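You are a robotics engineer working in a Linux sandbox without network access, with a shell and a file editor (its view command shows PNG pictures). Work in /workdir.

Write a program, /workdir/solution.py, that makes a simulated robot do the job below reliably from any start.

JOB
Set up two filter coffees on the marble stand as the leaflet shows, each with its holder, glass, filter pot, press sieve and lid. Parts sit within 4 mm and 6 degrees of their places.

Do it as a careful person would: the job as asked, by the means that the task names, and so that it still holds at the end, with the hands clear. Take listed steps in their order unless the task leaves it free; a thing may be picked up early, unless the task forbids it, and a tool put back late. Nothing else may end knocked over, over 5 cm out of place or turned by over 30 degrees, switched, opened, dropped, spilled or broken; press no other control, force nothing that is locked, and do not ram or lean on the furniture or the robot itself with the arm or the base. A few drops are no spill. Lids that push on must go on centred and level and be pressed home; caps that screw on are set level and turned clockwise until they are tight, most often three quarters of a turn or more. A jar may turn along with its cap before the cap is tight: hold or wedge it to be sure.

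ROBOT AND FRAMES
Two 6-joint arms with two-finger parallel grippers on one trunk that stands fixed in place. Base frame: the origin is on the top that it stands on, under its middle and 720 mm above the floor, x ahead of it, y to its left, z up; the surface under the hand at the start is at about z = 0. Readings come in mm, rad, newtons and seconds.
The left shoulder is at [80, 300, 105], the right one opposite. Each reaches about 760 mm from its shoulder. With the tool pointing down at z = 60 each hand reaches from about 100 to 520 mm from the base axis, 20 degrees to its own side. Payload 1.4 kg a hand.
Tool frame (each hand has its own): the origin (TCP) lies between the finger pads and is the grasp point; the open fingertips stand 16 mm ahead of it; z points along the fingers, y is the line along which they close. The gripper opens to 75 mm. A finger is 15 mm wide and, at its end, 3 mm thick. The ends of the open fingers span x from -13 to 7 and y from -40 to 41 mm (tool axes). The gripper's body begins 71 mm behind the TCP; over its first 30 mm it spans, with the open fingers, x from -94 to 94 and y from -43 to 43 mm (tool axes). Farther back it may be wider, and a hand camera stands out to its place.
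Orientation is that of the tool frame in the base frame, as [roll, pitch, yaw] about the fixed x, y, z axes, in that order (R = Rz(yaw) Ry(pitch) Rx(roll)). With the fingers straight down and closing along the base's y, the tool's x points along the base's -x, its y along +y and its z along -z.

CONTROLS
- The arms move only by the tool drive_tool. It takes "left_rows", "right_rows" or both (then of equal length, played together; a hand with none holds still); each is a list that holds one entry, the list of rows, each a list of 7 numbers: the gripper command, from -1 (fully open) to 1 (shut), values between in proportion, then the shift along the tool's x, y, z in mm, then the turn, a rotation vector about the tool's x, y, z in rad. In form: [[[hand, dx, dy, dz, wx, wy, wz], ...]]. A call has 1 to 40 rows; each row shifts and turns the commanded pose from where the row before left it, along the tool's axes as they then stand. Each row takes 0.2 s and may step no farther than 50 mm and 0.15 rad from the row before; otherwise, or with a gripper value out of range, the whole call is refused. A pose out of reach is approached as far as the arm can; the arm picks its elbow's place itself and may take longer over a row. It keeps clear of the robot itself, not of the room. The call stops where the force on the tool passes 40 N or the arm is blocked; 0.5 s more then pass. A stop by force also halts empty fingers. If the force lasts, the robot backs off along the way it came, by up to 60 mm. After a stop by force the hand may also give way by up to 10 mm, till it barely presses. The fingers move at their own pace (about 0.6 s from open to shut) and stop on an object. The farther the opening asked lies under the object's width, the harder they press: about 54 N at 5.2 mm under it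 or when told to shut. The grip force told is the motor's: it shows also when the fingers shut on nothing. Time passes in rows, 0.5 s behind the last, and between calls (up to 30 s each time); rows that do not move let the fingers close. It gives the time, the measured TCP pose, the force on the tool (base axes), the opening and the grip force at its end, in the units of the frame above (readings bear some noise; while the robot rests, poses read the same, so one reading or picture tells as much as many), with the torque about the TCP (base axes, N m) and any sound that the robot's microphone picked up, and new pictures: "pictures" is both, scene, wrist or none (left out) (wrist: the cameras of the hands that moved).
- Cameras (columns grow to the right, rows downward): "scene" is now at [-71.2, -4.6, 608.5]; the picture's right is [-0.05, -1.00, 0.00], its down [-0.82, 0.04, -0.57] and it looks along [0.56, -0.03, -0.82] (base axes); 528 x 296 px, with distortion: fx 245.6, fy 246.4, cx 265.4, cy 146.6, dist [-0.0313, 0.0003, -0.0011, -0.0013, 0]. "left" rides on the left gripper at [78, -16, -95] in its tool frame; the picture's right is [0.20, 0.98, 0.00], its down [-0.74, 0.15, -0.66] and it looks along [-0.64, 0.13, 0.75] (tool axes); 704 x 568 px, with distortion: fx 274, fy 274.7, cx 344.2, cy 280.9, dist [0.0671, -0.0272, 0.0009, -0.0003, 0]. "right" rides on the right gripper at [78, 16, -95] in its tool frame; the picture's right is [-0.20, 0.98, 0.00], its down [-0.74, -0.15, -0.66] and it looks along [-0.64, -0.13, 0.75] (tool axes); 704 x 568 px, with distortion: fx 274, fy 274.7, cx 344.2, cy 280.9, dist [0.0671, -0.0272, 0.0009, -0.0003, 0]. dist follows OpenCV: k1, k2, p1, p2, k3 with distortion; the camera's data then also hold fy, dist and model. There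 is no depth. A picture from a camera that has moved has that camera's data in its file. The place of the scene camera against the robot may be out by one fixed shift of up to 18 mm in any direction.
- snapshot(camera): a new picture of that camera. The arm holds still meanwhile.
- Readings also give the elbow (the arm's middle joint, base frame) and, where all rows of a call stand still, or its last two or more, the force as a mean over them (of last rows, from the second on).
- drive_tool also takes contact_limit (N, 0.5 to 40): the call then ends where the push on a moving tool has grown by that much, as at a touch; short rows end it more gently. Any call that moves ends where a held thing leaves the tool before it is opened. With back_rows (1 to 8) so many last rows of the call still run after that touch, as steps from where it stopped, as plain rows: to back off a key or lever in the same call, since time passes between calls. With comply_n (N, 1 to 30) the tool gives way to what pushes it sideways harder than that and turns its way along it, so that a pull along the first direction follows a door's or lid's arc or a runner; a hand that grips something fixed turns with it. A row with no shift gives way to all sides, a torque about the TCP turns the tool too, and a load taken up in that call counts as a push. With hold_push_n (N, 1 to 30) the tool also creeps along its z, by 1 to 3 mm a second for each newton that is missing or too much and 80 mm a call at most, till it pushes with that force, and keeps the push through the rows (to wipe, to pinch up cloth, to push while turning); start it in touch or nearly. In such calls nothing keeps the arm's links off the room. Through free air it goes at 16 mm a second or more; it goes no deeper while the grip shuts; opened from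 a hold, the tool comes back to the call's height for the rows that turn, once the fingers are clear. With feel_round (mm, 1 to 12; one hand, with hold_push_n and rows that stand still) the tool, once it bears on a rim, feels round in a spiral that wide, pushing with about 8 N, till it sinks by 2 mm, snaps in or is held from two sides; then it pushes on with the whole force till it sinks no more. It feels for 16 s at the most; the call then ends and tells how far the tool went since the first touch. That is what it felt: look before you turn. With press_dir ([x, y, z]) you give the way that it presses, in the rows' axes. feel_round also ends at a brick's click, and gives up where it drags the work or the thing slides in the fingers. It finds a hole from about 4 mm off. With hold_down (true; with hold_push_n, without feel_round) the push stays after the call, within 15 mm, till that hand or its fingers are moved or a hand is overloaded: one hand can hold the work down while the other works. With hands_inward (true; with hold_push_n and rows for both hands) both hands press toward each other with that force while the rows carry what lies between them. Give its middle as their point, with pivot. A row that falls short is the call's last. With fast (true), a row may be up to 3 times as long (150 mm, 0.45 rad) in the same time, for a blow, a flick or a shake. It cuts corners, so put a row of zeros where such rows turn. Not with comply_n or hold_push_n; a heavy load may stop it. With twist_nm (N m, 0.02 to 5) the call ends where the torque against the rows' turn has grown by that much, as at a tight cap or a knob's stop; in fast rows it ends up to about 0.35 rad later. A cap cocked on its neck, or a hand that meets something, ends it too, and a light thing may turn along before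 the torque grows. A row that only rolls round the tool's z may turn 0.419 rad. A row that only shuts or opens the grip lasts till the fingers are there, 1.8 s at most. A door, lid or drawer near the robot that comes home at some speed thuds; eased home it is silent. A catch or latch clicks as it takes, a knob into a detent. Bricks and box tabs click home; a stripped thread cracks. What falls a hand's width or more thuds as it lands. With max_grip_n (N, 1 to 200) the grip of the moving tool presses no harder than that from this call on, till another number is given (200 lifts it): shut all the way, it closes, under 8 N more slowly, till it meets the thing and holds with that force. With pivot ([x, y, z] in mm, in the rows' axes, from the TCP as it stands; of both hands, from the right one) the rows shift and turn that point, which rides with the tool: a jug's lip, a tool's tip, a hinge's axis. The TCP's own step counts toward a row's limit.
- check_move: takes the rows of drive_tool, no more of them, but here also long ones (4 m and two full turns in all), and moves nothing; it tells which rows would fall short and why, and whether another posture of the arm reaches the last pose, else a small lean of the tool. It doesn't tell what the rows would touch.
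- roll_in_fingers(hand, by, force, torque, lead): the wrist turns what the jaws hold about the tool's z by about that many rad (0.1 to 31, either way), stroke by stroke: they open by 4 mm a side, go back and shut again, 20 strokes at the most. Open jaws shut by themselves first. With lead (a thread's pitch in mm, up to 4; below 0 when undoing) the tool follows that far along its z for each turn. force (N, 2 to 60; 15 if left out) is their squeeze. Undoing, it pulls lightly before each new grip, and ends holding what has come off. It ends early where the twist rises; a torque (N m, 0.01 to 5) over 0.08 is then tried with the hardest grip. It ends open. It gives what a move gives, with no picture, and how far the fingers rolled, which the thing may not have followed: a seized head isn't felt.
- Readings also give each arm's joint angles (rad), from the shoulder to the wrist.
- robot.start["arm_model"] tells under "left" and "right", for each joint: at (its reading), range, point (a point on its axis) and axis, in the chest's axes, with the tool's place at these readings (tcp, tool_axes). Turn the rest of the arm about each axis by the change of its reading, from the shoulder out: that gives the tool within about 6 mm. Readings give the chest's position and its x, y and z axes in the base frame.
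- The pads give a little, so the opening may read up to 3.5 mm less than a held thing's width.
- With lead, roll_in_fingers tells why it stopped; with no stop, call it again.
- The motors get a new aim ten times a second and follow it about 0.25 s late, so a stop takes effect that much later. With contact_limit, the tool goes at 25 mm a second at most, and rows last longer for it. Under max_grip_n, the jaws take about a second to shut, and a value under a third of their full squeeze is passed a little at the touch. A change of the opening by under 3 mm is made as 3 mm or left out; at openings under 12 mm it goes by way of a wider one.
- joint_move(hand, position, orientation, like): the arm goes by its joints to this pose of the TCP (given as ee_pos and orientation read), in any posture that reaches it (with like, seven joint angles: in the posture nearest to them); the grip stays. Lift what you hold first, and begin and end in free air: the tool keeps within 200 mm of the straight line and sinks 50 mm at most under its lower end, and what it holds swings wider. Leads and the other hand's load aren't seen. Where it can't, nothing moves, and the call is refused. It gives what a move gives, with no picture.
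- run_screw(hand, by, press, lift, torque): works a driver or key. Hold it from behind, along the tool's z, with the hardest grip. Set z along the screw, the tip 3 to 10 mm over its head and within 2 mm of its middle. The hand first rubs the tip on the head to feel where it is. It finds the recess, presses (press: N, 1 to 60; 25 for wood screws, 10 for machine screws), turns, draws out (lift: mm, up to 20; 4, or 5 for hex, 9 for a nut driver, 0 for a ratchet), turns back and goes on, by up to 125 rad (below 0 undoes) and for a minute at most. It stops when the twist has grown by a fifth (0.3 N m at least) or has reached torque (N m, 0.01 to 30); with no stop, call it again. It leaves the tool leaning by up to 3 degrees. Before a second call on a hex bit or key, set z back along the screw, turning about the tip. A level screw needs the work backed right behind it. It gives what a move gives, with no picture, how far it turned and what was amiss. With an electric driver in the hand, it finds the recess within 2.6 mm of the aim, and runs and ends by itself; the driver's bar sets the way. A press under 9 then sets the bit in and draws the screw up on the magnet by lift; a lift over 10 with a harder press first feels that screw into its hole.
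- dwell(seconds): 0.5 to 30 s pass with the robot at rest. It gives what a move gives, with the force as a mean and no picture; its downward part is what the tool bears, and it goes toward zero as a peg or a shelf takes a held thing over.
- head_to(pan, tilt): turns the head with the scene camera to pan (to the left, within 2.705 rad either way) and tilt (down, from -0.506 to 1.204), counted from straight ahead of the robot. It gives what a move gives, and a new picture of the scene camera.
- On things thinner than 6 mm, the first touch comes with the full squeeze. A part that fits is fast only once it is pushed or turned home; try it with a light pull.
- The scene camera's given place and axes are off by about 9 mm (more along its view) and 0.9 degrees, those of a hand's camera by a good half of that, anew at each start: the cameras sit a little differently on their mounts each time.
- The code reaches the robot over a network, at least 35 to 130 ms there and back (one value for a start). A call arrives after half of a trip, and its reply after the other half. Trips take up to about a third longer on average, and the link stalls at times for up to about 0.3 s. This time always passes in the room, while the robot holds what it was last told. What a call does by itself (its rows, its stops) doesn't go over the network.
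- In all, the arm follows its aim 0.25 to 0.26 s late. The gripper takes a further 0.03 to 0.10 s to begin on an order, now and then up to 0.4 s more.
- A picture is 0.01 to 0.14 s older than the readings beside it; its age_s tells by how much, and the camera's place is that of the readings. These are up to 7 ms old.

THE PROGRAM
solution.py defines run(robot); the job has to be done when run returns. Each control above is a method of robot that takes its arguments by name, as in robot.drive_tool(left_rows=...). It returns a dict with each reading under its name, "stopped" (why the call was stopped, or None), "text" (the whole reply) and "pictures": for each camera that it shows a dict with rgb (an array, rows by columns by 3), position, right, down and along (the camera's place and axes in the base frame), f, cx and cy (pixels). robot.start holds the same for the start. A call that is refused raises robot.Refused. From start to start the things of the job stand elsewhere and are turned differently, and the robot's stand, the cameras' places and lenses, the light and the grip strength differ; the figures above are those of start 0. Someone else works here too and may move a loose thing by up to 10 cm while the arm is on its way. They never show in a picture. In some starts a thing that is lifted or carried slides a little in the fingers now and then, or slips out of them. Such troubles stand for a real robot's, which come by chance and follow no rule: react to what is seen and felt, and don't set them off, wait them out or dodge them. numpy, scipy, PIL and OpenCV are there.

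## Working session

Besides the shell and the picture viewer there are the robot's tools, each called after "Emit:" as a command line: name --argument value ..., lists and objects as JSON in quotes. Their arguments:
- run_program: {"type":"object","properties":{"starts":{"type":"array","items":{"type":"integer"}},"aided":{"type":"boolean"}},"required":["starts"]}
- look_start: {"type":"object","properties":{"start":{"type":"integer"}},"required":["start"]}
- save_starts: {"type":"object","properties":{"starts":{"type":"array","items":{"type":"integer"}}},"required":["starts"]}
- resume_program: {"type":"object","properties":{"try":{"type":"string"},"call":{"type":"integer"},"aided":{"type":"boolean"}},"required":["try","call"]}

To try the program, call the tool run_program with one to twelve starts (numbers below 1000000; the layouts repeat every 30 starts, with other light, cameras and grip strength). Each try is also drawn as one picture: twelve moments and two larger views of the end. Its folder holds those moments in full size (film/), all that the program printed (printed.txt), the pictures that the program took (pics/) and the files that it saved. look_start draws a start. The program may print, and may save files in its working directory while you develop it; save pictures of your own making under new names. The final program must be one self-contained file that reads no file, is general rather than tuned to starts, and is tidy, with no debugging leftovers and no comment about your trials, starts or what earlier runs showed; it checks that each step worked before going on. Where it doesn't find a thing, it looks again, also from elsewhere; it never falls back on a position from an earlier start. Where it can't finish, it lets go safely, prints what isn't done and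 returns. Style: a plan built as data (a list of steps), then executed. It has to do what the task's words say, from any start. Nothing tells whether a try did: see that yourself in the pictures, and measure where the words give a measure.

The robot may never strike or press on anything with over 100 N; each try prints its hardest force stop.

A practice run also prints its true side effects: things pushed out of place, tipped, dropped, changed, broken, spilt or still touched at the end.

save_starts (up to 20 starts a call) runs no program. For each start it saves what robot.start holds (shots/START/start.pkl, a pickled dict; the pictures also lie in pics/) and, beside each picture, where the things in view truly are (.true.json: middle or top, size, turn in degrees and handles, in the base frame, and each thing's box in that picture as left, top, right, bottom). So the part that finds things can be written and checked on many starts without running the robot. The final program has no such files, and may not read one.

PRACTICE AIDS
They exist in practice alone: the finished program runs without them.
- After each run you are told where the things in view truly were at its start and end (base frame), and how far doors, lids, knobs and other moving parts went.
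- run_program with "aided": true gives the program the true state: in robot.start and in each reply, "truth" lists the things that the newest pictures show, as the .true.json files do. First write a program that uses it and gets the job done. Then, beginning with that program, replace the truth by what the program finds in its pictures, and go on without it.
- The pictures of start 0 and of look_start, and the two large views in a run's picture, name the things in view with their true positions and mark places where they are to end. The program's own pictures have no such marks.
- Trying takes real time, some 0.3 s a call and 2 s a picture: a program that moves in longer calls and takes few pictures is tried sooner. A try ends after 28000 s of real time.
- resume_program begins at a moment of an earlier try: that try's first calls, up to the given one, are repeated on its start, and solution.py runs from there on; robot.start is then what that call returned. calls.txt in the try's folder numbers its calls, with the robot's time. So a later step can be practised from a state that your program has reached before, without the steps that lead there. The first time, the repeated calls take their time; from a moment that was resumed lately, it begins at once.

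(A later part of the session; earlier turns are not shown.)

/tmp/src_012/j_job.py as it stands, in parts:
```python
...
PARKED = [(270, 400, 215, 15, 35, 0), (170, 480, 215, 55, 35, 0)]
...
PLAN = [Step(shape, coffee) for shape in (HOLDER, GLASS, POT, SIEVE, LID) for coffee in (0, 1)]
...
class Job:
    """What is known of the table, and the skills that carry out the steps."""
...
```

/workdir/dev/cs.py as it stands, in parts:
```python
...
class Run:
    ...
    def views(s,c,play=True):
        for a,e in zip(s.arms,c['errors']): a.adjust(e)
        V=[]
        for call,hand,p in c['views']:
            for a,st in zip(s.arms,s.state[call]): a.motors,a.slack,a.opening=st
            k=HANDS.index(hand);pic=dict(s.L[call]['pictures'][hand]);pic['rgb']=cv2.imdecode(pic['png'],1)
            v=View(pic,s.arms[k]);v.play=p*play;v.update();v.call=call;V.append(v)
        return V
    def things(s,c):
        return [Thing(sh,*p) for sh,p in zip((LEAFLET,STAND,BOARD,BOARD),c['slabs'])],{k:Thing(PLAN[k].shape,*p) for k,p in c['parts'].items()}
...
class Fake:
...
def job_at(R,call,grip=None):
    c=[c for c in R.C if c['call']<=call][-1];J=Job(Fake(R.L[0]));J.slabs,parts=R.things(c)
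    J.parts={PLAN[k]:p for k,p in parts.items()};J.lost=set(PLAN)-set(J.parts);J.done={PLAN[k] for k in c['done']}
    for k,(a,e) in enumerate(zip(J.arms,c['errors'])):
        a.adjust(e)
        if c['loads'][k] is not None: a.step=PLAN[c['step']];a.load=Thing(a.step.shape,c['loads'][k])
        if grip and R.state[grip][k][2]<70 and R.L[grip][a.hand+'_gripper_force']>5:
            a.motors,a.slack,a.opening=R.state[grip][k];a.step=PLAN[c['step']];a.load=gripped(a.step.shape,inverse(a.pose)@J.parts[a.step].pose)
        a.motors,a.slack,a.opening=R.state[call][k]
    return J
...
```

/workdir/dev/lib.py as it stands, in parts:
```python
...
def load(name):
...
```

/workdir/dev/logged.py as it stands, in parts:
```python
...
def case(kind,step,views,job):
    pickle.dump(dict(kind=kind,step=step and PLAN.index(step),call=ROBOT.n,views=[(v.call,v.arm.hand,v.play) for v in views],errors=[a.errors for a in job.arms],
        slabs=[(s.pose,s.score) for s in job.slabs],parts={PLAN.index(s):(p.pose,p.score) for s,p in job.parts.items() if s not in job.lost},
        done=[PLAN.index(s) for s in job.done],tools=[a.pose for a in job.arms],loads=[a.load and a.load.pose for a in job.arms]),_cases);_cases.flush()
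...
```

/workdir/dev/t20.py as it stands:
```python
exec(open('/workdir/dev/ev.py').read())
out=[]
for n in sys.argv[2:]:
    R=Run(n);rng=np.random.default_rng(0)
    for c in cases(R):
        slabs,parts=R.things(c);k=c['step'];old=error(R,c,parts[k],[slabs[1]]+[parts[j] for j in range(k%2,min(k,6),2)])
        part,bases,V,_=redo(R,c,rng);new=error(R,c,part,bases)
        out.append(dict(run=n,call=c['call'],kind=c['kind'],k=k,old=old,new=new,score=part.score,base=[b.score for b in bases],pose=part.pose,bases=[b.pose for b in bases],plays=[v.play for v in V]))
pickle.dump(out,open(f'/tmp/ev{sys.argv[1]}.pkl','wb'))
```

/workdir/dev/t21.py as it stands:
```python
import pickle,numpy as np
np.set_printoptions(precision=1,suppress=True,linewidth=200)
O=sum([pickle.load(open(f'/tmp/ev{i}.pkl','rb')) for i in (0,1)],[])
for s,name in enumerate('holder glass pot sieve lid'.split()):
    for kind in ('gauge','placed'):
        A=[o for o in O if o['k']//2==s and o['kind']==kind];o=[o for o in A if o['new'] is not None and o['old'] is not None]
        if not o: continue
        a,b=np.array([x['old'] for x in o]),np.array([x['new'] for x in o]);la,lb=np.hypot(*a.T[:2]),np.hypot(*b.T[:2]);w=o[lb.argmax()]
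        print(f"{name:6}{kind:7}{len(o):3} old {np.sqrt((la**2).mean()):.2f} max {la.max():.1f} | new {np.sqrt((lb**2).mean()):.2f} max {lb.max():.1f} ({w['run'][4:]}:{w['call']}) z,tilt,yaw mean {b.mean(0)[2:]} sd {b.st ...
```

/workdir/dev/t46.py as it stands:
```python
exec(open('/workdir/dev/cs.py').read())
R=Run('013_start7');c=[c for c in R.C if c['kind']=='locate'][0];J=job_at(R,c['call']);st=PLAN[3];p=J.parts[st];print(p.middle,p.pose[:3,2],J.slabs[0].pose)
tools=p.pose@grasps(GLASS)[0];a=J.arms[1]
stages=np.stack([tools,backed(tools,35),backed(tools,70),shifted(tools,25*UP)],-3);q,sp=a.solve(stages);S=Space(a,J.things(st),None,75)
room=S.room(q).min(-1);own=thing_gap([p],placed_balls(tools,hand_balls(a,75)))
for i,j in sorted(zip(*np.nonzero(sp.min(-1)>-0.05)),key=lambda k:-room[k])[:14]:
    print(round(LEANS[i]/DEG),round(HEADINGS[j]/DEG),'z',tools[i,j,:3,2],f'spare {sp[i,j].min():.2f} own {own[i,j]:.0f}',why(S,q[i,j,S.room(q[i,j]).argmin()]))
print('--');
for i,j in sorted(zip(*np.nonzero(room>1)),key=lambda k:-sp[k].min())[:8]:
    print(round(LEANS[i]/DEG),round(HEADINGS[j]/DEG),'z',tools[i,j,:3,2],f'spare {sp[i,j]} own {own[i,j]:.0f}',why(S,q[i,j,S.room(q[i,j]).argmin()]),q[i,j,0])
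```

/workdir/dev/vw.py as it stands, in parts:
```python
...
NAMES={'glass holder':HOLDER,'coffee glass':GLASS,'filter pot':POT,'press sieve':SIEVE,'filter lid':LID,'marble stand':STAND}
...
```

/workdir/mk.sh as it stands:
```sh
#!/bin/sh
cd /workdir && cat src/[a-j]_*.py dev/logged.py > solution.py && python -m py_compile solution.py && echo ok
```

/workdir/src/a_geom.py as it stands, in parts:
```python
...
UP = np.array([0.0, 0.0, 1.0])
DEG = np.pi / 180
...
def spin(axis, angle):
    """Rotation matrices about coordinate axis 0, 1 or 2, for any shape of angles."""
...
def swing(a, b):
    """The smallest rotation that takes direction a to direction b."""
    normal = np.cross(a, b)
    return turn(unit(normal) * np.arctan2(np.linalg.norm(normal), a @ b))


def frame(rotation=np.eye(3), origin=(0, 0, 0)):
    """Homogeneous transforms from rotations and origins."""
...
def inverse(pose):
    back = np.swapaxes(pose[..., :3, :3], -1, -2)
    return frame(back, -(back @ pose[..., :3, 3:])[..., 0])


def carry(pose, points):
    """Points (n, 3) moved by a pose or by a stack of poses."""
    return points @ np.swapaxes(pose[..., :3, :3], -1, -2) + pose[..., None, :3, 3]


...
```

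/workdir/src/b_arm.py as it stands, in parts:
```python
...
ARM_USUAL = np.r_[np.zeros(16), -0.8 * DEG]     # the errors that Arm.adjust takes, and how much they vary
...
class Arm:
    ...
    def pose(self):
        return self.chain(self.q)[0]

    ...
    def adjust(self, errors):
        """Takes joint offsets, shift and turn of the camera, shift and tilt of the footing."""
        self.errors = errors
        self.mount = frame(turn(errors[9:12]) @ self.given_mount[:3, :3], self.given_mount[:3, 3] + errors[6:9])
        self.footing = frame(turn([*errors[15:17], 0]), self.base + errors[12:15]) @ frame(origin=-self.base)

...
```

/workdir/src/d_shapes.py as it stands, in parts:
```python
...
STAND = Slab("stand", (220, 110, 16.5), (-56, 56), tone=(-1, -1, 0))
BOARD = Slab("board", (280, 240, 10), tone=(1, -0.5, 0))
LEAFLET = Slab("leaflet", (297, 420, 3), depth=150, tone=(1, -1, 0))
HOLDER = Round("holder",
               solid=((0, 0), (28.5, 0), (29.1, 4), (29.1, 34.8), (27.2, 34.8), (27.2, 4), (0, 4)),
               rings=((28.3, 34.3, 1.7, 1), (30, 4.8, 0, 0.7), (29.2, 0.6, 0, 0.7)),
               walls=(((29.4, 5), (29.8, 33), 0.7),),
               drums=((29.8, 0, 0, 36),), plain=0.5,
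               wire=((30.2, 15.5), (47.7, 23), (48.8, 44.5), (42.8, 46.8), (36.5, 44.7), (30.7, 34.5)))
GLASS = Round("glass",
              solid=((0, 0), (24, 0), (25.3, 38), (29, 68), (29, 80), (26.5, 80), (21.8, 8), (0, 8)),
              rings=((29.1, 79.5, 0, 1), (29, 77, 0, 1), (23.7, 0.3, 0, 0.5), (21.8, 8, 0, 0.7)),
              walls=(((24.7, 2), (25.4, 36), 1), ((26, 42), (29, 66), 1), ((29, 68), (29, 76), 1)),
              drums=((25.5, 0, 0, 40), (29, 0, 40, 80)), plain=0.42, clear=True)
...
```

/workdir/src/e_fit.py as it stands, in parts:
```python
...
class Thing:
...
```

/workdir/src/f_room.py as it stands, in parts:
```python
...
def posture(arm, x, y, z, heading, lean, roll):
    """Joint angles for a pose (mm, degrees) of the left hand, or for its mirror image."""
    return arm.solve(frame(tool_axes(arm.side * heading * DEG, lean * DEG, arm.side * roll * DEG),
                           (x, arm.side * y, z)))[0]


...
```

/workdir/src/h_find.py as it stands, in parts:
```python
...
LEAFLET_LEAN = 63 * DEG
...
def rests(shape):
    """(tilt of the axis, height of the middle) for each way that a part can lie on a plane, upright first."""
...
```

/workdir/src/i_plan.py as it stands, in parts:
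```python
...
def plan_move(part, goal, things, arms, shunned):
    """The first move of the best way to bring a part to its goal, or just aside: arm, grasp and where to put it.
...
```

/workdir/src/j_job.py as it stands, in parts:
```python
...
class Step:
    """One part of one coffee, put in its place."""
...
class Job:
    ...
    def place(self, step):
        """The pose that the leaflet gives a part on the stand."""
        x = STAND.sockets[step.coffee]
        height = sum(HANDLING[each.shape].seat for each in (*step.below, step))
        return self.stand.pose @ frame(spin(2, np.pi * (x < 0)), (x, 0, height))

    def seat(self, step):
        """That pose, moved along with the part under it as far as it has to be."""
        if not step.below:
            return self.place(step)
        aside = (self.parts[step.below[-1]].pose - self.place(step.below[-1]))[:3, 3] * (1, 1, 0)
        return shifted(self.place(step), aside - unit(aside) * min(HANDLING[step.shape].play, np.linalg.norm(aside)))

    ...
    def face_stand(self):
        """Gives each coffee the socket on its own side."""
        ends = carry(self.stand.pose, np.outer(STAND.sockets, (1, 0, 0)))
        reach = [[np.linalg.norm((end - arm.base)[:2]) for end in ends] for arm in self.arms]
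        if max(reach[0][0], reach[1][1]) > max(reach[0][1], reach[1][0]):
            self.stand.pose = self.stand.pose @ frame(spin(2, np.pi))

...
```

```bash
cd /workdir && cat dev/ed.py && python - <<'E'
import re
p='dev/logged.py';s=open(p).read()
s=s.replace("errors=[a.errors for a in job.arms],","errors=[a.errors for a in job.arms],mounts=[a.given_mount for a in job.arms],")
open(p,'w').write(s)
p='dev/cs.py';s=open(p).read()
s=s.replace("""        for a,e in zip(s.arms,c['errors']): a.adjust(e)
""","""        for a,m in zip(s.arms,c.get('mounts',())): a.given_mount=m
        for a,e in zip(s.arms,c['errors']): a.adjust(e)
""")
s=s.replace("""    for k,(a,e) in enumerate(zip(J.arms,c['errors'])):
""","""    for a,m in zip(J.arms,c.get('mounts',())): a.given_mount=m
    for k,(a,e) in enumerate(zip(J.arms,c['errors'])):
""")
open(p,'w').write(s)
p='dev/t46.py';s=open(p).read()
s=s.replace("c['kind']=='locate'][0]","c['kind']=='locate' and 3 in c['parts']][0]")
open(p,'w').write(s)
E
./mk.sh; cat dev/vw.py; OMP_NUM_THREADS=1 python dev/t46.py
```

```text
def edit(p,*pairs):
    p='/workdir/'+p;s=open(p).read()
    for a,b in pairs:
        if isinstance(a,tuple):
            i=s.index(a[0]);j=s.index(a[1],i) if a[1] else len(s);s=s[:i]+b+s[j:]
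        else:
            assert s.count(a)==1,(p,a,s.count(a));s=s.replace(a,b)
    open(p,'w').write(s)
ok
exec(open('/workdir/dev/lib.py').read())
from PIL import Image
def virtual(v,target,size=600,span=260,up=UP):
    c=v.pose[:3,3];z=unit(target-c);x=unit(np.cross(z,up));y=np.cross(z,x)
    g=(np.arange(size)-size/2)*span/size
    P=target+g[None,:,None]*x+g[:,None,None]*y
    uv=v.project(P).astype(np.float32)
    im=cv2.remap(v.rgb,uv[...,0],uv[...,1],cv2.INTER_CUBIC)
    def pr(X):
        d=X-c;s=np.linalg.norm(target-c)/(d@z);return np.stack([d@x*s,d@y*s],-1)*size/span+size/2
    return im,pr
def sheet(ims,cols,name='v/a.png'):
    ims=list(ims)+[np.zeros_like(ims[0])]*(-len(ims)%cols)
    Image.fromarray(np.vstack([np.hstack(ims[i:i+cols]) for i in range(0,len(ims),cols)])).save('/workdir/'+name)
NAMES={'glass holder':HOLDER,'coffee glass':GLASS,'filter pot':POT,'press sieve':SIEVE,'filter lid':LID,'marble stand':STAND}
def truths(L):
    out={}
    for d in L:
        for o in d.get('truth') or []: out.setdefault((o['name'],tuple(np.round(np.array(o['centre'])/6))),o)
    return list(out.values())
def overlay(v,th,others=(),size=400,span=110,extra=(),up=UP,mid=None):
    im,pr=virtual(v,th.middle if mid is None else mid,size,span,up)
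    for t in (th,*extra):
        P=visible_edges(v,t.shape,t.pose,[o for o in others if o is not t],3)[0]
        for u in pr(carry(t.pose,P)): cv2.circle(im,tuple(np.round(u*4).astype(int)),3,(255,0,60) if t is th else (0,255,0),-1,cv2.LINE_AA,2)
    return im
def surveyed(name,n=24,verbose=False):
    L=load(name);arms=[Arm(h,L[0]) for h in HANDS];V=views_of(L,arms,False)[:n]
    f=f'/workdir/runs/{name}/cal.pkl'
    if not os.path.exists(f):
        for a in arms: a.adjust(ARM_USUAL)
        for v in V: v.update()
        t=t1=time.time();P=calibrate(V,arms);t2=time.time()
        slabs=find_slabs(V);t3=time.time()
        align(V,np.geomspace(4,0.9,10),slabs[1:],[LYING_FLAT]*3,P,arms)
        pickle.dump(([a.errors for a in arms],[v.play for v in V],[(s.pose,s.score) for s in slabs]),open(f,'wb'))
    e,pl,sl=pickle.load(open(f,'rb'))
    for a,x in zip(arms,e): a.adjust(x)
    for v,p in zip(V,pl): v.play=p;v.update()
    return L,arms,V,[Thing(s,*p) for s,p in zip((LEAFLET,STAND,BOARD,BOARD),sl)]
def gauge(L,slabs):
    T=truths(L);X=np.array([s.pose[:2,3] for s in slabs[1:]])
    C=np.array([o['centre'][:2] for o in T if 'board' in o['name'] or 'stand' in o['name']]);Y=np.array([C[np.linalg.norm(C-x,axis=1).argmin()] for x in X])
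    a,b=(X-X.mean(0))@[1,1j],(Y-Y.mean(0))@[1,1j];ang=np.angle(np.sum(b*a.conj()));R=spin(2,ang)
    return frame(R,np.r_[Y.mean(0),0]-R@np.r_[X.mean(0),0])
SETS=['008_start0']+[f'009_start{i}' for i in (1,4,5,6,9,13,15,19)]Traceback (most recent call last):
  File "/workdir/dev/t46.py", line 2, in <module>
    R=Run('013_start7');c=[c for c in R.C if c['kind']=='locate' and 3 in c['parts']][0];J=job_at(R,c['call']);st=PLAN[3];p=J.parts[st];print(p.middle,p.pose[:3,2],J.slabs[0].pose)
                                                                                                                            ~~~~~~~^^^^
KeyError: Step(shape=Round(name='glass', solid=((0, 0), (24, 0), (25.3, 38), (29, 68), (29, 80), (26.5, 80), (21.8, 8), (0, 8)), rings=((29.1, 79.5, 0, 1), (29, 77, 0, 1), (23.7, 0.3, 0, 0.5), (21.8, 8, 0, 0.7)), walls=(((24.7, 2), (25.4, 36), 1), ((26, 42), (29, 66), 1), ((29, 68), (29, 76), 1)), drums=((25.5, 0, 0, 40), (29, 0, 40, 80)), plain=0.42, wire=(), clear=True), coffee=1)
```

```bash
cd /workdir && sed -i "s/J=job_at(R,c\['call'\]);st=PLAN\[3\];p=J.parts\[st\]/J=job_at(R,c['call']);st=PLAN[3];p=J.parts[st]=R.things(c)[1][3]/" dev/t46.py && OMP_NUM_THREADS=1 python dev/t46.py; ls runs | tail -12; ls runs/013_start7
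```

```text
[ 563.3  -245.84   27.44] [0.99 0.13 0.06] [[  0.45   0.    -0.89 595.42]
 [  0.     1.     0.     8.  ]
 [  0.89   0.     0.45 132.31]
 [  0.     0.     0.     1.  ]]
110 20 z [ 0.35  0.36 -0.86] spare 0.37 own 9 leaflet0 -3 table -0 board3 61
120 20 z [ 0.51  0.36 -0.79] spare 0.79 own 9 leaflet0 -3 table 0 board3 39
130 20 z [ 0.65  0.34 -0.68] spare 1.09 own 9 leaflet0 -3 table 1 board3 16
130 30 z [ 0.63  0.46 -0.63] spare 0.96 own 9 table -4 leaflet0 -2 board3 17
140 30 z [ 0.75  0.42 -0.51] spare 1.00 own 9 board3 -5 table -3 leaflet0 -2
120 30 z [ 0.48  0.49 -0.72] spare 0.78 own 9 table -5 leaflet0 -2 board3 39
110 30 z [ 0.33  0.51 -0.8 ] spare 0.34 own 9 table -6 leaflet0 -2 board3 59
130 10 z [ 0.66  0.21 -0.72] spare 1.09 own 9 leaflet0 -6 table 7 board3 14
140 40 z [ 0.73  0.51 -0.45] spare 0.84 own 9 table -8 board3 -2 leaflet0 0
140 20 z [ 0.77  0.32 -0.56] spare 1.01 own 9 board3 -8 leaflet0 -3 table 2
130 40 z [ 0.61  0.57 -0.55] spare 0.79 own 9 table -9 leaflet0 -0 board3 17
120 10 z [ 0.53  0.21 -0.82] spare 0.79 own 9 leaflet0 -9 table 6 board3 38
120 40 z [ 0.46  0.62 -0.64] spare 0.77 own 9 table -9 leaflet0 -0 board3 36
110 40 z [ 0.3   0.64 -0.7 ] spare 0.31 own 9 table -10 leaflet0 -0 board3 55
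--
012_start0
012_start1
012_start4
012_start9
013_start0
013_start19
013_start2
013_start3
013_start5
013_start6
013_start7
013_start9
calls.txt
cases.pkl
film
film.png
log.pkl
notes.txt
pics
printed.txt
ref.pkl
solution.py
```

View /workdir/runs/013_start7/film.png

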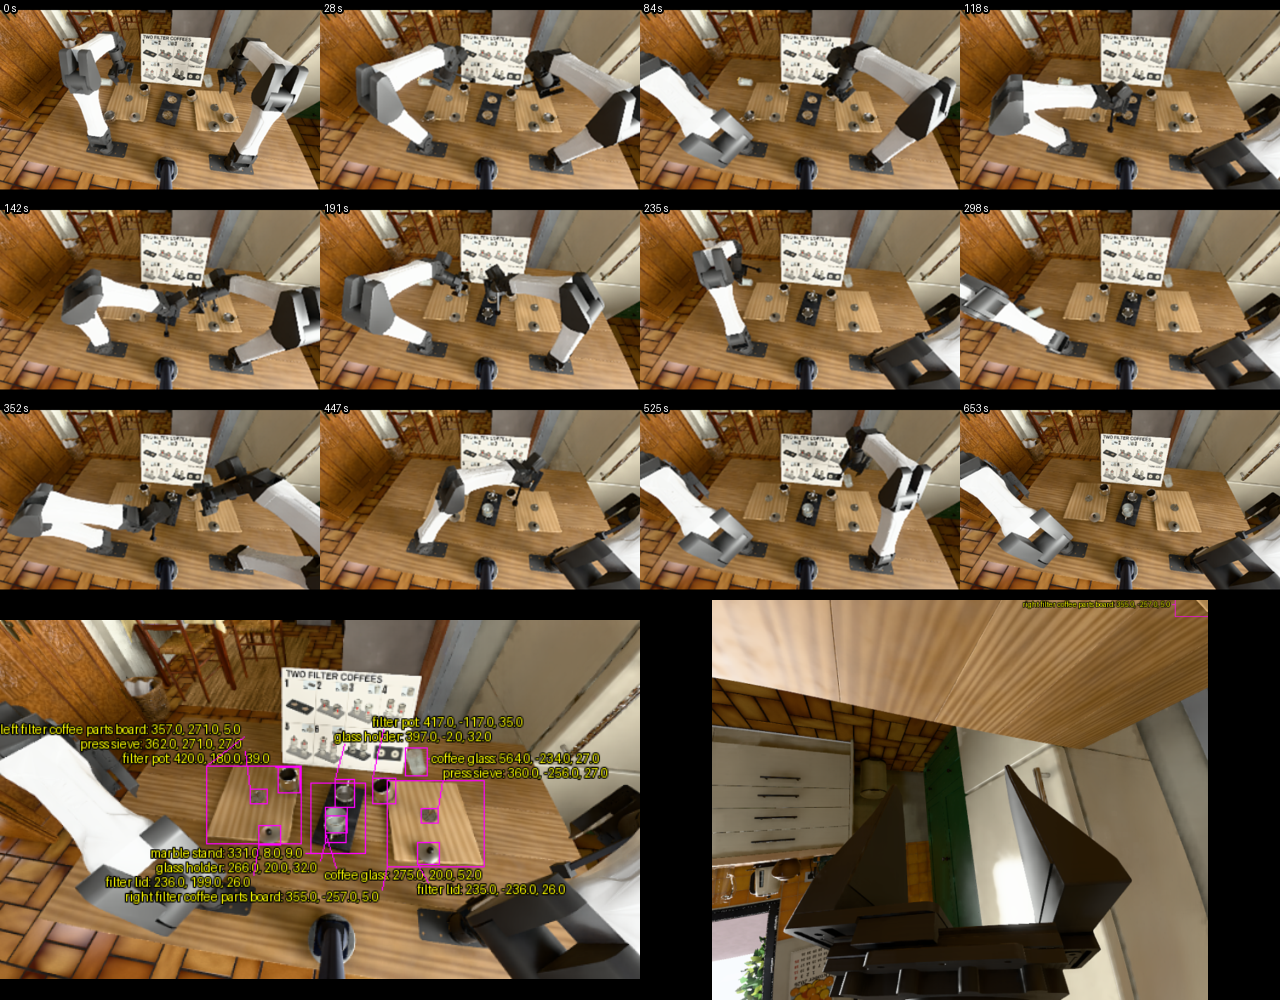

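```bash
cd /workdir && ls dev shots | head -100 | tr '\n' ' '; echo; grep -l "plan_move" dev/*.py; cat dev/lib.py | head -50; cat ev.sh nv.sh
```

```text
dev: abs.py base.py blends.pkl cs.py design.py e1.py e2.py e3.py ed.py ev.py fing.pkl fitk.py fitk2.py jt.py kin.py lib.py logged.py ov.py pp.py rig0.py set0 set1 sfm.py t1.py t10.py t11.py t12.py t13.py t14.py t15.py t16.py t17.py t18.py t19.py t2.py t20.py t21.py t22.py t23.py t24.py t25.py t26.py t27.py t28.py t3.py t30.py t31.py t32.py t33.py t34.py t35.py t36.py t37.py t38.py t39.py t4.py t40.py t41.py t42.py t43.py t44.py t45.py t46.py t5.py t6.py t7.py t8.py t9.py vw.py  shots: 0 1 10 11 12 13 14 15 16 17 18 19 2 20 21 22 23 24 25 26 27 28 29 3 4 5 6 7 
import glob,pickle,time,sys,json,os
import numpy as np
np.set_printoptions(precision=2,suppress=True,linewidth=200)
for _f in sorted(glob.glob('/workdir/src/[a-y]_*.py')): exec(compile(open(_f).read(),_f,'exec'))
def load(name):
    f=open((glob.glob(f'/workdir/runs/{name}/log.pkl') or sorted(glob.glob(f'/workdir/runs/{name}*/log.pkl')))[-1],'rb');L=[]
    try:
        while True: L.append(pickle.load(f))
    except EOFError: pass
    if isinstance(L[0],list): L=L[0]
    for d in L:
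        for p in d.get('pictures',{}).values():
            if 'png' in p: p['rgb']=cv2.imdecode(p.pop('png'),1)
    return L
def views_of(L,arms,start=True):
    arms[0].other,arms[1].other=arms[::-1]
    V=[]
    for i,d in enumerate(L):
        if 'left_ee_pos' not in d: continue
        for a in arms: a.note(d)
        if i==0 and not start: continue
        for c,p in d['pictures'].items():
            if c!='scene': k=HANDS.index(c);V.append(View(p,arms[k]));V[-1].i=i
    return V
SC=np.array([1,1,1,1/DEG,1/DEG,1/DEG])
def say(*a,level=1): print(*a)
def case(*a): pass
def dump(*a): pass
#!/bin/sh
cd /workdir; export OMP_NUM_THREADS=1
python dev/t20.py 0 $(cat dev/set0) & python dev/t20.py 1 $(cat dev/set1); wait; python dev/t21.py
#!/bin/sh
# nv.sh run from to : notes without the fine steering lines
awk -v a=${2:-0} -v b=${3:-9999} '{n=substr($1,2)+0; if(n>=a&&n<=b)print}' /workdir/runs/$1/notes.txt | grep -v "${4:- steer \| down [-0-9]}" | sed 's/  */ /g;s/\[ /[/g;s/ \]/]/g;s/the \(.\)[a-z]* coffee.s /\1-/' | cut -c1-170
```

```bash
cd /workdir && ls shots/7 shots/7/pics; python - <<'E'
import json,glob,numpy as np
for s in range(30):
    T={}
    for f in glob.glob(f'shots/{s}/pics/*.true.json'):
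        d=json.load(open(f)); d=d if isinstance(d,list) else d.get('things',d)
        for o in d:
            T[o['name'],tuple(np.round(o.get('centre',o.get('top'))))]=o
    if s==7: print([o for k,o in T.items() if 'glass' in k[0]])
    print(s,len(T),[(k[0][-6:],[int(x) for x in k[1]],[int(x) for x in o['size']]) for k,o in T.items() if k[0]=='coffee glass' ])
E
head -30 runs/013_start7/notes.txt | cut -c1-150
```

```text
shots/7:
pics
start.pkl

shots/7/pics:
000_left.json
000_left.png
000_left.true.json
000_right.json
000_right.png
000_right.true.json
000_scene.json
000_scene.png
000_scene.true.json
0 13 [(' glass', [465, 162, 50], [58, 58, 80]), (' glass', [433, -515, 50], [58, 58, 80])]
1 13 [(' glass', [417, 409, 50], [58, 58, 80]), (' glass', [485, -375, 27], [58, 58, 80])]
2 14 [(' glass', [384, 441, 27], [58, 58, 80]), (' glass', [417, -292, 50], [58, 58, 80])]
3 14 [(' glass', [324, 122, 50], [58, 58, 80]), (' glass', [451, -490, 27], [58, 58, 80])]
4 14 [(' glass', [386, 230, 50], [58, 58, 80]), (' glass', [530, -464, 27], [58, 58, 80])]
5 14 [(' glass', [548, 374, 27], [58, 58, 80]), (' glass', [422, -391, 27], [58, 58, 80])]
6 14 [(' glass', [408, 266, 50], [58, 58, 80]), (' glass', [328, -314, 50], [58, 58, 80])]
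[{'name': 'glass holder', 'centre': [210.0, 340.0, 34.0], 'size': [79.0, 59.0, 48.0], 'yaw': 137.0, 'tilt': 0, 'foot_top_z': [10.0, 58.0]}, {'name': 'coffee glass', 'centre': [466.0, 464.0, 27.0], 'size': [58.0, 58.0, 80.0], 'yaw': -175.0, 'tilt': 86, 'foot_top_z': [-15.0, 70.0], 'box': [447, 279, 558, 354]}, {'name': 'glass holder', 'centre': [284.0, -322.0, 34.0], 'size': [79.0, 59.0, 48.0], 'yaw': -86.0, 'tilt': 0, 'foot_top_z': [10.0, 58.0]}, {'name': 'coffee glass', 'centre': [564.0, -234.0, 27.0], 'size': [58.0, 58.0, 80.0], 'yaw': 100.0, 'tilt': 86, 'foot_top_z': [-13.0, 67.0]}]
7 14 [(' glass', [466, 464, 27], [58, 58, 80]), (' glass', [564, -234, 27], [58, 58, 80])]
8 14 [(' glass', [438, 435, 27], [58, 58, 80]), (' glass', [442, -356, 50], [58, 58, 80])]
9 13 [(' glass', [461, 333, 27], [58, 58, 80]), (' glass', [373, -527, 50], [58, 58, 80])]
10 14 [(' glass', [475, 274, 50], [58, 58, 80]), (' glass', [480, -412, 50], [58, 58, 80])]
11 14 [(' glass', [401, 429, 27], [58, 58, 80]), (' glass', [451, -386, 50], [58, 58, 80])]
12 14 [(' glass', [452, 405, 50], [58, 58, 80]), (' glass', [577, -324, 27], [58, 58, 80])]
13 13 [(' glass', [392, 205, 50], [58, 58, 80]), (' glass', [447, -321, 50], [58, 58, 80])]
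14 14 [(' glass', [398, 380, 50], [58, 58, 80]), (' glass', [494, -331, 50], [58, 58, 80])]
15 14 [(' glass', [482, 360, 50], [58, 58, 80]), (' glass', [479, -308, 50], [58, 58, 80])]
16 14 [(' glass', [468, 397, 50], [58, 58, 80]), (' glass', [450, -388, 27], [58, 58, 80])]
17 14 [(' glass', [455, 332, 50], [58, 58, 80]), (' glass', [346, -352, 50], [58, 58, 80])]
18 14 [(' glass', [485, 417, 27], [58, 58, 80]), (' glass', [413, -487, 27], [58, 58, 80])]
19 14 [(' glass', [454, 222, 50], [58, 58, 80]), (' glass', [397, -460, 50], [58, 58, 80])]
20 14 [(' glass', [494, 359, 45], [58, 58, 80]), (' glass', [368, -362, 50], [58, 58, 80])]
21 14 [(' glass', [323, 432, 27], [58, 58, 80]), (' glass', [367, -381, 50], [58, 58, 80])]
22 14 [(' glass', [455, 334, 50], [58, 58, 80]), (' glass', [480, -320, 50], [58, 58, 80])]
23 14 [(' glass', [315, 533, 27], [58, 58, 80]), (' glass', [375, -301, 50], [58, 58, 80])]
24 14 [(' glass', [436, 351, 50], [58, 58, 80]), (' glass', [458, -299, 50], [58, 58, 80])]
25 14 [(' glass', [487, 367, 27], [58, 58, 80]), (' glass', [342, -411, 50], [58, 58, 80])]
26 13 [(' glass', [483, 196, 50], [58, 58, 80]), (' glass', [443, -588, 27], [58, 58, 80])]
27 14 [(' glass', [443, 303, 50], [58, 58, 80]), (' glass', [358, -213, 50], [58, 58, 80])]
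28 14 [(' glass', [337, 344, 50], [58, 58, 80]), (' glass', [348, -388, 50], [58, 58, 80])]
29 14 [(' glass', [532, 450, 27], [58, 58, 80]), (' glass', [521, -391, 27], [58, 58, 80])]
[13] slabs 0.87 0.70 0.71 matches 1251
[13] found the left coffee's glass 0.67 [474.51 458.56  27.66] tilt 86
[13] found the left coffee's holder 0.71 [222.67 328.97  28.3 ] tilt 0
[13] found the right coffee's holder 0.71 [ 281.6  -320.44   28.22] tilt 2
[13] found the right coffee's sieve 0.65 [ 358.55 -266.03   26.89] tilt 0
[13] found the left coffee's sieve 0.67 [367.75 265.1   27.18] tilt 0
[13] found the right coffee's glass 0.59 [ 564.22 -245.86   27.38] tilt 87
[13] found the right coffee's lid 0.74 [ 233.61 -243.95   25.31] tilt 1
[13] found the left coffee's lid 0.78 [239.76 193.66  25.68] tilt 0
[13] found the left coffee's pot 0.76 [424.07 172.79  38.8 ] tilt 1
[13] found the right coffee's pot 0.75 [ 417.87 -126.82   35.  ] tilt 22
[15] the left coffee's holder try 1
[15]    plan 0.50 left lean 40 tilt 0 direct
[16]    sight holder 0.75 moved [ 1.04 -1.84 -0.61] tilt 0.1
[17]    sight holder 0.66 moved [1.62 1.1  0.01] tilt 0.1
[20]       steer [-0.66  0.72 -1.43  0.31  0.19  0.  ]
[21]    gripped 58.1 17.0 miss [-1.45  0.38 -0.92]
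[26]    fit | holder 0.71 [-4.6  0.9  0.2] | stand 0.87 [-0.5  0.3  0.1]
[26]    gauge 0.71 slid [ 3.49  0.05 -3.17  2.29 -0.1   2.5 ]
[28]       steer [-0.38  0.68 -1.08 -0.05 -0.38  0.22]
[29]    fit | holder 0.73 [-0.5 -0.2 -0.2] | stand 0.87 [0.  0.2 0.1]
[29]    gauge 0.73 slid [ 0.47 -0.24 -0.1   0.12  0.2  -0.03]
[30]       steer [-0.43  0.15 -0.86  0.28  0.01 -0.01]
[31]       down 8.5 [ 0.9  -0.07  0.66 -0.11  0.04 -0.3 ] F [0.4, 0.6, -0.6]
[32]       down 6.0 [ 0.07  1.43 -0.17  0.07  0.14 -0.3 ] F [1.2, 0.3, 0.1]
[33]       down 3.5 [ 0.46  0.38 -0.1   0.08  0.15 -0.31] F [0.4, 0.2, -0.1]
[34]       down -1.5 [-0.15  1.39 -1.24  0.31  0.27 -0.3 ] F [0.0, -0.4, 1.3]
[35]       down -6.5 [-0.24  1.29 -5.91  0.35  0.35 -0.28] F [-1.9, -0.5, 5.4]
[36]       down -11.5 [-1.86  0.9  -9.63  0.49  1.02 -0.48] F [-2.5, 1.2, 6.4]
[37]    lowered to -1.9
```

```bash
cd /workdir && cat > dev/lay.py <<'E'
exec(open('/workdir/dev/cs.py').read())
def truth_of(s):
    T={}
    for f in glob.glob(f'/workdir/shots/{s}/pics/*.true.json'):
        d=json.load(open(f)); d=d if isinstance(d,list) else d.get('things',d)
        for o in d: T[o['name'],tuple(np.round(o.get('centre',o.get('top'))))]=o
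    return list(T.values())
E
python - <<'E'
exec(open('/workdir/dev/lay.py').read())
for o in truth_of(7): print({k:v for k,v in o.items() if k!='box'})
for n in ('013_start7','013_start5','013_start3','013_start9','013_start6'):
    R=Run(n);c=R.C[0];S,P=R.things(c);print(n,S[0].pose[:3,3],[(p.middle,np.arctan2(p.pose[1,2],p.pose[0,2])/DEG) for p in P.values() if p.tilt>1])
    print([(o['centre'],o['yaw']) for o in truth_of(int(n[9:])) if o.get('tilt',0)>45 or 'leaf' in o['name']])
for s in range(30): print(s,[(o['centre'],o['yaw']) for o in truth_of(s) if 'leaf' in o['name']],[(o['name'],o['tilt']) for o in truth_of(s) if o['tilt']>2 and o['name'] in NAMES])
E
```

```text
{'name': 'marble stand', 'centre': [331.0, 8.0, 9.0], 'size': [220.0, 110.0, 17.0], 'yaw': 171.0, 'tilt': 0, 'foot_top_z': [0.0, 17.0]}
{'name': 'glass holder', 'centre': [210.0, 340.0, 34.0], 'size': [79.0, 59.0, 48.0], 'yaw': 137.0, 'tilt': 0, 'foot_top_z': [10.0, 58.0]}
{'name': 'coffee glass', 'centre': [466.0, 464.0, 27.0], 'size': [58.0, 58.0, 80.0], 'yaw': -175.0, 'tilt': 86, 'foot_top_z': [-15.0, 70.0]}
{'name': 'filter pot', 'centre': [420.0, 180.0, 39.0], 'size': [65.0, 65.0, 58.0], 'yaw': -1.0, 'tilt': 0, 'foot_top_z': [10.0, 68.0]}
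{'name': 'press sieve', 'centre': [362.0, 271.0, 27.0], 'size': [49.0, 49.0, 34.0], 'yaw': -87.0, 'tilt': 0, 'foot_top_z': [10.0, 44.0]}
{'name': 'filter lid', 'centre': [236.0, 199.0, 26.0], 'size': [60.0, 60.0, 32.0], 'yaw': 31.0, 'tilt': 0, 'foot_top_z': [10.0, 42.0]}
{'name': 'glass holder', 'centre': [284.0, -322.0, 34.0], 'size': [79.0, 59.0, 48.0], 'yaw': -86.0, 'tilt': 0, 'foot_top_z': [10.0, 58.0]}
{'name': 'coffee glass', 'centre': [564.0, -234.0, 27.0], 'size': [58.0, 58.0, 80.0], 'yaw': 100.0, 'tilt': 86, 'foot_top_z': [-13.0, 67.0]}
{'name': 'filter pot', 'centre': [417.0, -117.0, 35.0], 'size': [65.0, 65.0, 58.0], 'yaw': 168.0, 'tilt': 22, 'foot_top_z': [-7.0, 77.0]}
{'name': 'press sieve', 'centre': [360.0, -256.0, 27.0], 'size': [49.0, 49.0, 34.0], 'yaw': -86.0, 'tilt': 0, 'foot_top_z': [10.0, 44.0]}
{'name': 'filter lid', 'centre': [235.0, -236.0, 26.0], 'size': [60.0, 60.0, 32.0], 'yaw': -10.0, 'tilt': 0, 'foot_top_z': [10.0, 42.0]}
{'name': 'left filter coffee parts board', 'centre': [357.0, 271.0, 5.0], 'size': [240.0, 280.0, 10.0], 'yaw': -87.0, 'tilt': 0, 'foot_top_z': [0.0, 10.0]}
{'name': 'right filter coffee parts board', 'centre': [355.0, -257.0, 5.0], 'size': [240.0, 280.0, 10.0], 'yaw': -86.0, 'tilt': 0, 'foot_top_z': [0.0, 10.0]}
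{'name': 'filter coffee leaflet', 'centre': [622.0, 20.0, 133.0], 'size': [420.0, 193.0, 265.0], 'yaw': -90.0, 'tilt': 0, 'foot_top_z': [0.0, 265.0]}
013_start7 [595.42   8.   132.31] [(array([474.51, 458.56,  27.66]), np.float64(92.60519605953604)), (array([ 564.22, -245.86,   27.38]), np.float64(7.325493960589392))]
[([466.0, 464.0, 27.0], -175.0), ([564.0, -234.0, 27.0], 100.0), ([622.0, 20.0, 133.0], -90.0)]
013_start5 [583.41  90.82 132.31] [(array([ 419.92, -391.47,   28.02]), np.float64(-81.16489388152772)), (array([543.31, 379.4 ,  27.11]), np.float64(-4.867675365109899))]
[([548.0, 374.0, 27.0], -96.0), ([422.0, -391.0, 27.0], -165.0), ([618.0, 92.0, 133.0], -91.0)]
013_start3 [595.41 -37.18 132.31] [(array([ 448.16, -499.04,   27.82]), np.float64(-99.30501313618555))]
[([451.0, -490.0, 27.0], 157.0), ([622.0, -30.0, 133.0], -90.0)]
013_start9 [ 579.25 -112.7   132.31] [(array([458.98, 328.6 ,  27.32]), np.float64(79.3108106202725))]
[([461.0, 333.0, 27.0], 152.0)]
013_start6 [591.38 -61.65 132.31] []
[([622.0, -80.0, 133.0], -90.0)]
0 [] [('glass holder', 14), ('filter lid', 16), ('filter pot', 20)]
1 [([624.0, 19.0, 133.0], -89.0)] [('filter pot', 17), ('coffee glass', 86)]
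2 [([572.0, 20.0, 133.0], -90.0)] [('coffee glass', 86), ('glass holder', 18), ('press sieve', 18)]
3 [([622.0, -30.0, 133.0], -90.0)] [('coffee glass', 86), ('filter lid', 18)]
4 [([622.0, -30.0, 133.0], -90.0)] [('press sieve', 18), ('glass holder', 12), ('coffee glass', 86)]
5 [([618.0, 92.0, 133.0], -91.0)] [('glass holder', 12), ('coffee glass', 86), ('glass holder', 13), ('coffee glass', 86), ('filter pot', 18), ('filter lid', 18)]
6 [([622.0, -80.0, 133.0], -90.0)] [('glass holder', 19), ('filter lid', 14)]
7 [([622.0, 20.0, 133.0], -90.0)] [('coffee glass', 86), ('coffee glass', 86), ('filter pot', 22)]
8 [([614.0, 25.0, 133.0], -91.0)] [('coffee glass', 86), ('glass holder', 12)]
9 [] [('glass holder', 19), ('coffee glass', 86), ('filter lid', 15)]
10 [([611.0, -56.0, 133.0], -90.0)] [('glass holder', 18)]
11 [([625.0, 55.0, 133.0], -90.0)] [('glass holder', 14), ('coffee glass', 86), ('press sieve', 21), ('filter lid', 15)]
12 [([622.0, 70.0, 133.0], -90.0)] [('glass holder', 16), ('press sieve', 22), ('coffee glass', 86)]
13 [([573.0, 30.0, 133.0], -91.0)] [('filter lid', 4)]
14 [([626.0, 37.0, 133.0], -91.0)] [('press sieve', 18)]
15 [([622.0, 88.0, 133.0], -88.0)] [('press sieve', 19)]
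16 [([622.0, 70.0, 133.0], -90.0)] [('coffee glass', 86)]
17 [([621.0, -64.0, 133.0], -92.0)] []
18 [([617.0, -32.0, 133.0], -91.0)] [('coffee glass', 86), ('coffee glass', 86), ('filter pot', 21), ('filter lid', 14)]
19 [([624.0, -149.0, 133.0], -91.0)] [('glass holder', 12), ('press sieve', 23), ('glass holder', 16)]
20 [([619.0, -1.0, 133.0], -89.0)] [('coffee glass', 16), ('filter lid', 24)]
21 [([625.0, -42.0, 133.0], -91.0)] [('coffee glass', 86), ('filter lid', 18), ('filter lid', 15)]
22 [([622.0, 20.0, 133.0], -90.0)] [('filter pot', 19), ('filter lid', 14)]
23 [([575.0, 68.0, 133.0], -90.0)] [('coffee glass', 86), ('filter pot', 16), ('filter lid', 4), ('glass holder', 11), ('filter pot', 17)]
24 [([622.0, 70.0, 133.0], -90.0)] [('glass holder', 12), ('glass holder', 12)]
25 [([627.0, -12.0, 133.0], -90.0)] [('glass holder', 15), ('coffee glass', 86), ('filter pot', 16)]
26 [] [('glass holder', 14), ('glass holder', 12), ('coffee glass', 86)]
27 [([622.0, -30.0, 133.0], -90.0)] [('filter lid', 14), ('press sieve', 20), ('filter lid', 4)]
28 [([626.0, 12.0, 133.0], -91.0)] [('press sieve', 19), ('filter lid', 4)]
29 [([629.0, 90.0, 133.0], -90.0)] [('glass holder', 12), ('coffee glass', 86), ('coffee glass', 86), ('filter lid', 4)]
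```

```bash
cd /workdir && cat >> dev/lay.py <<'E'
def layout(s,flip=0,rng=None):
    T=truth_of(s);J=Job(Fake(pickle.load(open(f'/workdir/shots/{s}/start.pkl','rb'))))
    for a in J.arms: a.adjust(ARM_USUAL);a.motors=posture(a,*PARKED)
    lf=[o for o in T if 'leaf' in o['name']] or [dict(centre=[610,-100 if s==9 else 0,133],yaw=-90)]
    o=lf[0];J.slabs=[Thing(LEAFLET,frame(spin(2,(o['yaw']+90)*DEG),o['centre'])@frame(spin(1,-LEAFLET_LEAN),(-29,0,0)))]
    o=[o for o in T if 'stand' in o['name']][0];J.slabs.append(Thing(STAND,frame(spin(2,o['yaw']*DEG),[*o['centre'][:2],0])))
    for n in ('left','right'):
        o=[o for o in T if n in o['name']][0];J.slabs.append(Thing(BOARD,frame(spin(2,(o['yaw']+90)*DEG),[*o['centre'][:2],0])))
    J.face_stand()
    for n,sh in NAMES.items():
        if sh is STAND: continue
        for k,o in enumerate(sorted([o for o in T if o['name']==n],key=lambda o:-o['centre'][1])):
            c=np.array(o['centre'],float);t=o['tilt']*DEG
            if t>1: R=spin(2,(o['yaw']+90+180*flip)*DEG)@spin(1,rests(sh)[1][0])
            else:
                b=min(J.slabs[2:],key=lambda b:np.linalg.norm(b.middle-c));l=carry(inverse(b.pose),c[None])[0];e=np.abs(l[:2])-(140,120)
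                out=b.pose[:3,e.argmax()]*np.sign(l[e.argmax()]);R=swing(UP,np.cos(t)*UP+np.sin(t)*out+1e-9)@spin(2,o['yaw']*DEG)
            J.parts[Step(sh,k)]=Thing(sh,frame(R,c)@frame(origin=-np.array([9.8*(sh is HOLDER),0,dict(holder=24,glass=40,pot=29,sieve=17,lid=16)[sh.name]])))
    J.lost=set();return J
E
cat > dev/t47.py <<'E'
exec(open('/workdir/dev/lay.py').read())
NOTE=[]
def say(*a): NOTE.append(' '.join(map(str,a)))
for s in range(int(sys.argv[1]),30,2):
  for flip in (0,1):
    J=layout(s,flip);out=[];t0=time.time()
    if flip and not any(p.tilt>1 for p in J.parts.values()): continue
    for st in PLAN:
        w=[]
        for n in range(4):
            if flip and st.shape is not GLASS: break
            way=plan_move(J.parts[st],g:=J.seat(st),J.things(st),J.arms,[])
            x=NOTE[-1].split();w.append(x[1][1:]+x[2][0]+x[4])
            if not way: w.append('FAIL');break
            if way[-1] is g: break
            J.parts[st]=Thing(st.shape,way[-1])
        J.parts[st]=Thing(st.shape,J.place(st));out.append('>'.join(w))
    print(s,flip,' | '.join(o for o in out if o),f'{time.time()-t0:.0f}s',flush=True)
E
export OMP_NUM_THREADS=1; (python dev/t47.py 0 > v/p0.txt 2>&1 & python dev/t47.py 1 > v/p1.txt 2>&1; wait); cat v/p0.txt v/p1.txt | sort -n
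```

```text
                  ~~~~~~~^^^^
    way=plan_move(J.parts[st],g:=J.seat(st),J.things(st),J.arms,[])
  File "/workdir/dev/t47.py", line 12, in <module>
0 0 .44l30 | .65r10 | .92l20 | .92r20 | .93l30 | .93r30 | .43r20 | .46r20 | .82l40 | .82r30 3s
KeyError: Step(shape=Round(name='holder', solid=((0, 0), (28.5, 0), (29.1, 4), (29.1, 34.8), (27.2, 34.8), (27.2, 4), (0, 4)), rings=((28.3, 34.3, 1.7, 1), (30, 4.8, 0, 0.7), (29.2, 0.6, 0, 0.7)), walls=(((29.4, 5), (29.8, 33), 0.7),), drums=((29.8, 0, 0, 36),), plain=0.5, wire=((30.2, 15.5), (47.7, 23), (48.8, 44.5), (42.8, 46.8), (36.5, 44.7), (30.7, 34.5)), clear=False), coffee=1)
Traceback (most recent call last):
2 0 .58l0 | .53r-10 | .37l90>.79l50 | .92r20 | .93l30 | .93l30 | .46l20 | .39r30 | .78r50 | .82l40 8s
2 1 .45l-50>.92l20 | .92r20 6s
4 0 .53l20 | .38r0>.63r40 | .92l20 | .36r-60 | .93l30 | .92r30 | .39l30 | .38r30 | .83r30 | .82r40 11s
4 1 .92l20 | .31r120>.51r60 6s
6 0 .69r50 | .45r10 | .92l20 | .92r20 | .93l30 | .93r30 | .47r20 | .46r20 | .82r30 | .73l50 3s
8 0 .57l0 | .61r10 | .76l60 | .92r20 | .93l30 | .93r30 | .46l20 | .47r20 | .83l30 | .82r30 3s
8 1 .36l100>.66l60 | .92r20 6s
10 0 .55l-20 | .64r10 | .92l20 | .92r20 | .93l30 | .93r30 | .46l20 | .46r20 | .83l30 | .83l30 3s
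12 0 .67l50 | .57r0 | .92l20 | .45r-50>.92r20 | .93l30 | .93r30 | .46l20 | .45r20 | .83l30 | .83r30 8s
12 1 .92l20 | .34r110>.57l-50 6s
14 0 .61l10 | .63r40 | .92l20 | .92r20 | .93l30 | .93r30 | .39l30 | .46r20 | .83l30 | .83r30 3s
16 0 .62l10 | .64r40 | .92l20 | .73r50 | .93l30 | .93l30 | .46l20 | .39r30 | .83l30 | .82r30 3s
16 1 .92l20 | .38r60 0s
18 0 .56l10 | .61r40 | .74l60 | .35r90>.76r50 | .93l30 | .90r40 | .44l20 | .38r30 | .83r30 | .82l40 8s
18 1 .35l110>.59l60 | .59r60 6s
20 0 .53l-30 | .59r-40 | .89l30 | .92r20 | .93l30 | .93r30 | .37l30 | .45r20 | .82r40 | .83l30 3s
22 0 .62r40 | .60r0 | .92l20 | .92r20 | .93l30 | .93r30 | .46l20 | .46r20 | .66r60 | .83r30 3s
24 0 .63l10 | .59r10 | .92l20 | .92r20 | .93l30 | .93l30 | .47l20 | .45r20 | .82l30 | .83r30 3s
26 0 .63l40 | .62r0 | .92l20 | .32r110>.52r60 | .93l30 | .93r30 | .41l20 | .46r20 | .82l30 | .82r40 10s
26 1 .92l20 | .71r-50 1s
28 0 .58l10 | .67r50 | .91l20 | .92r20 | .93l30 | .93r30 | .46l20 | .39r30 | .83l30 | .83r30 3s
```

```bash
cd /workdir && python - <<'E'
s=open('dev/t47.py').read()
s=s.replace("            if flip and st.shape is not GLASS: break\n","            if (flip and st.shape is not GLASS) or st not in J.parts: break\n")
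open('dev/t47.py','w').write(s)
s=open('dev/lay.py').read()
s=s.replace("J.parts[Step(sh,k)]=","J.parts[Step(sh,int(c[1]<0))]=")
open('dev/lay.py','w').write(s)
E
export OMP_NUM_THREADS=1; python dev/t47.py 1 2>&1 | cut -c1-200
```

```text
1 0 .63r40 | .92l20 | .57r60 | .93l30 | .93l30 | .39l30 | .37r30 | .70r50 | .82l30 2s
1 1 .92l20 | .51r60 0s
3 0 .58l10 | .62r40 | .92l20 | .52r60 | .93l30 | .93r30 | .46l20 | .45r20 | .83l30 | .82l40 3s
3 1 .92l20 | .55r60 1s
5 0 .60l10 | .60r50 | .27l130>.52l60 | .37r100>.65r60 | .93l30 | .90r40 | .41l20 | .37r30 | .82l30 | .82l40 13s
5 1 .66l-40 | .73r60 0s
7 0 .63l40 | .65l50 | .71l60 | .27r-50>.92r20 | .93l30 | .90r40 | .46l20 | .39r30 | .83r30 | .82l40 8s
7 1 .33l110>.66l60 | .00l-180>FAIL 10s
9 0 .67r50 | .59r10 | .69l60 | .92r20 | .93r30 | .93r30 | .39r30 | .46r20 | .82l40 | .83r30 3s
9 1 .37l100>.66l60 | .92r20 6s
11 0 .65l40 | .62r40 | .51l60 | .92r20 | .93l30 | .93r30 | .38l30 | .46r20 | .79r50 | .83r30 3s
11 1 .42l70>.81l50 | .92r20 6s
13 0 .61r10 | .92l20 | .92r20 | .93l30 | .93r30 | .45l20 | .46r20 | .82l30 | .78l50 2s
15 0 .65l10 | .49r40 | .92l20 | .92r20 | .93l30 | .93r30 | .46l20 | .39r30 | .82l40 | .82r30 2s
17 0 .63r40 | .50r20 | .92l20 | .92r20 | .93l30 | .93r30 | .46l20 | .38r30 | .83l30 | .82l40 3s
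19 0 .60r0 | .67r50 | .89l30 | .92r20 | .93l30 | .93r30 | .28l10>.46r20 | .46r20 | .82l40 | .83r30 5s
21 0 .63r40 | .62r40 | .66l60 | .92r20 | .93l30 | .93r30 | .46l20 | .46r20 | .83l30 | .72l50 3s
21 1 .71l60 | .92r20 1s
23 0 .64l10 | .64r40 | .77l60 | .92r20 | .93l30 | .93l30 | .45l20 | .46l20 | .72l30 | .83r30 3s
23 1 .38l60 | .92r20 1s
25 0 .68l50 | .36l50>.62l40 | .35l110>.66l60 | .92r20 | .93l30 | .90r40 | .45r20 | .39r30 | .82r30 | .82r40 19s
25 1 .74l60 | .92r20 1s
27 0 .58l0 | .62r40 | .92l20 | .92r20 | .93l30 | .93r30 | .46l20 | .47r20 | .82r40 | .81l40 3s
29 0 .61l0 | .63l40 | .35l120>.58r60 | .50r-40 | .93l30 | .93r30 | .46l20 | .47r20 | .82r40 | .83r30 11s
29 1 .66l-50 | .35r110>.65r60 7s
```

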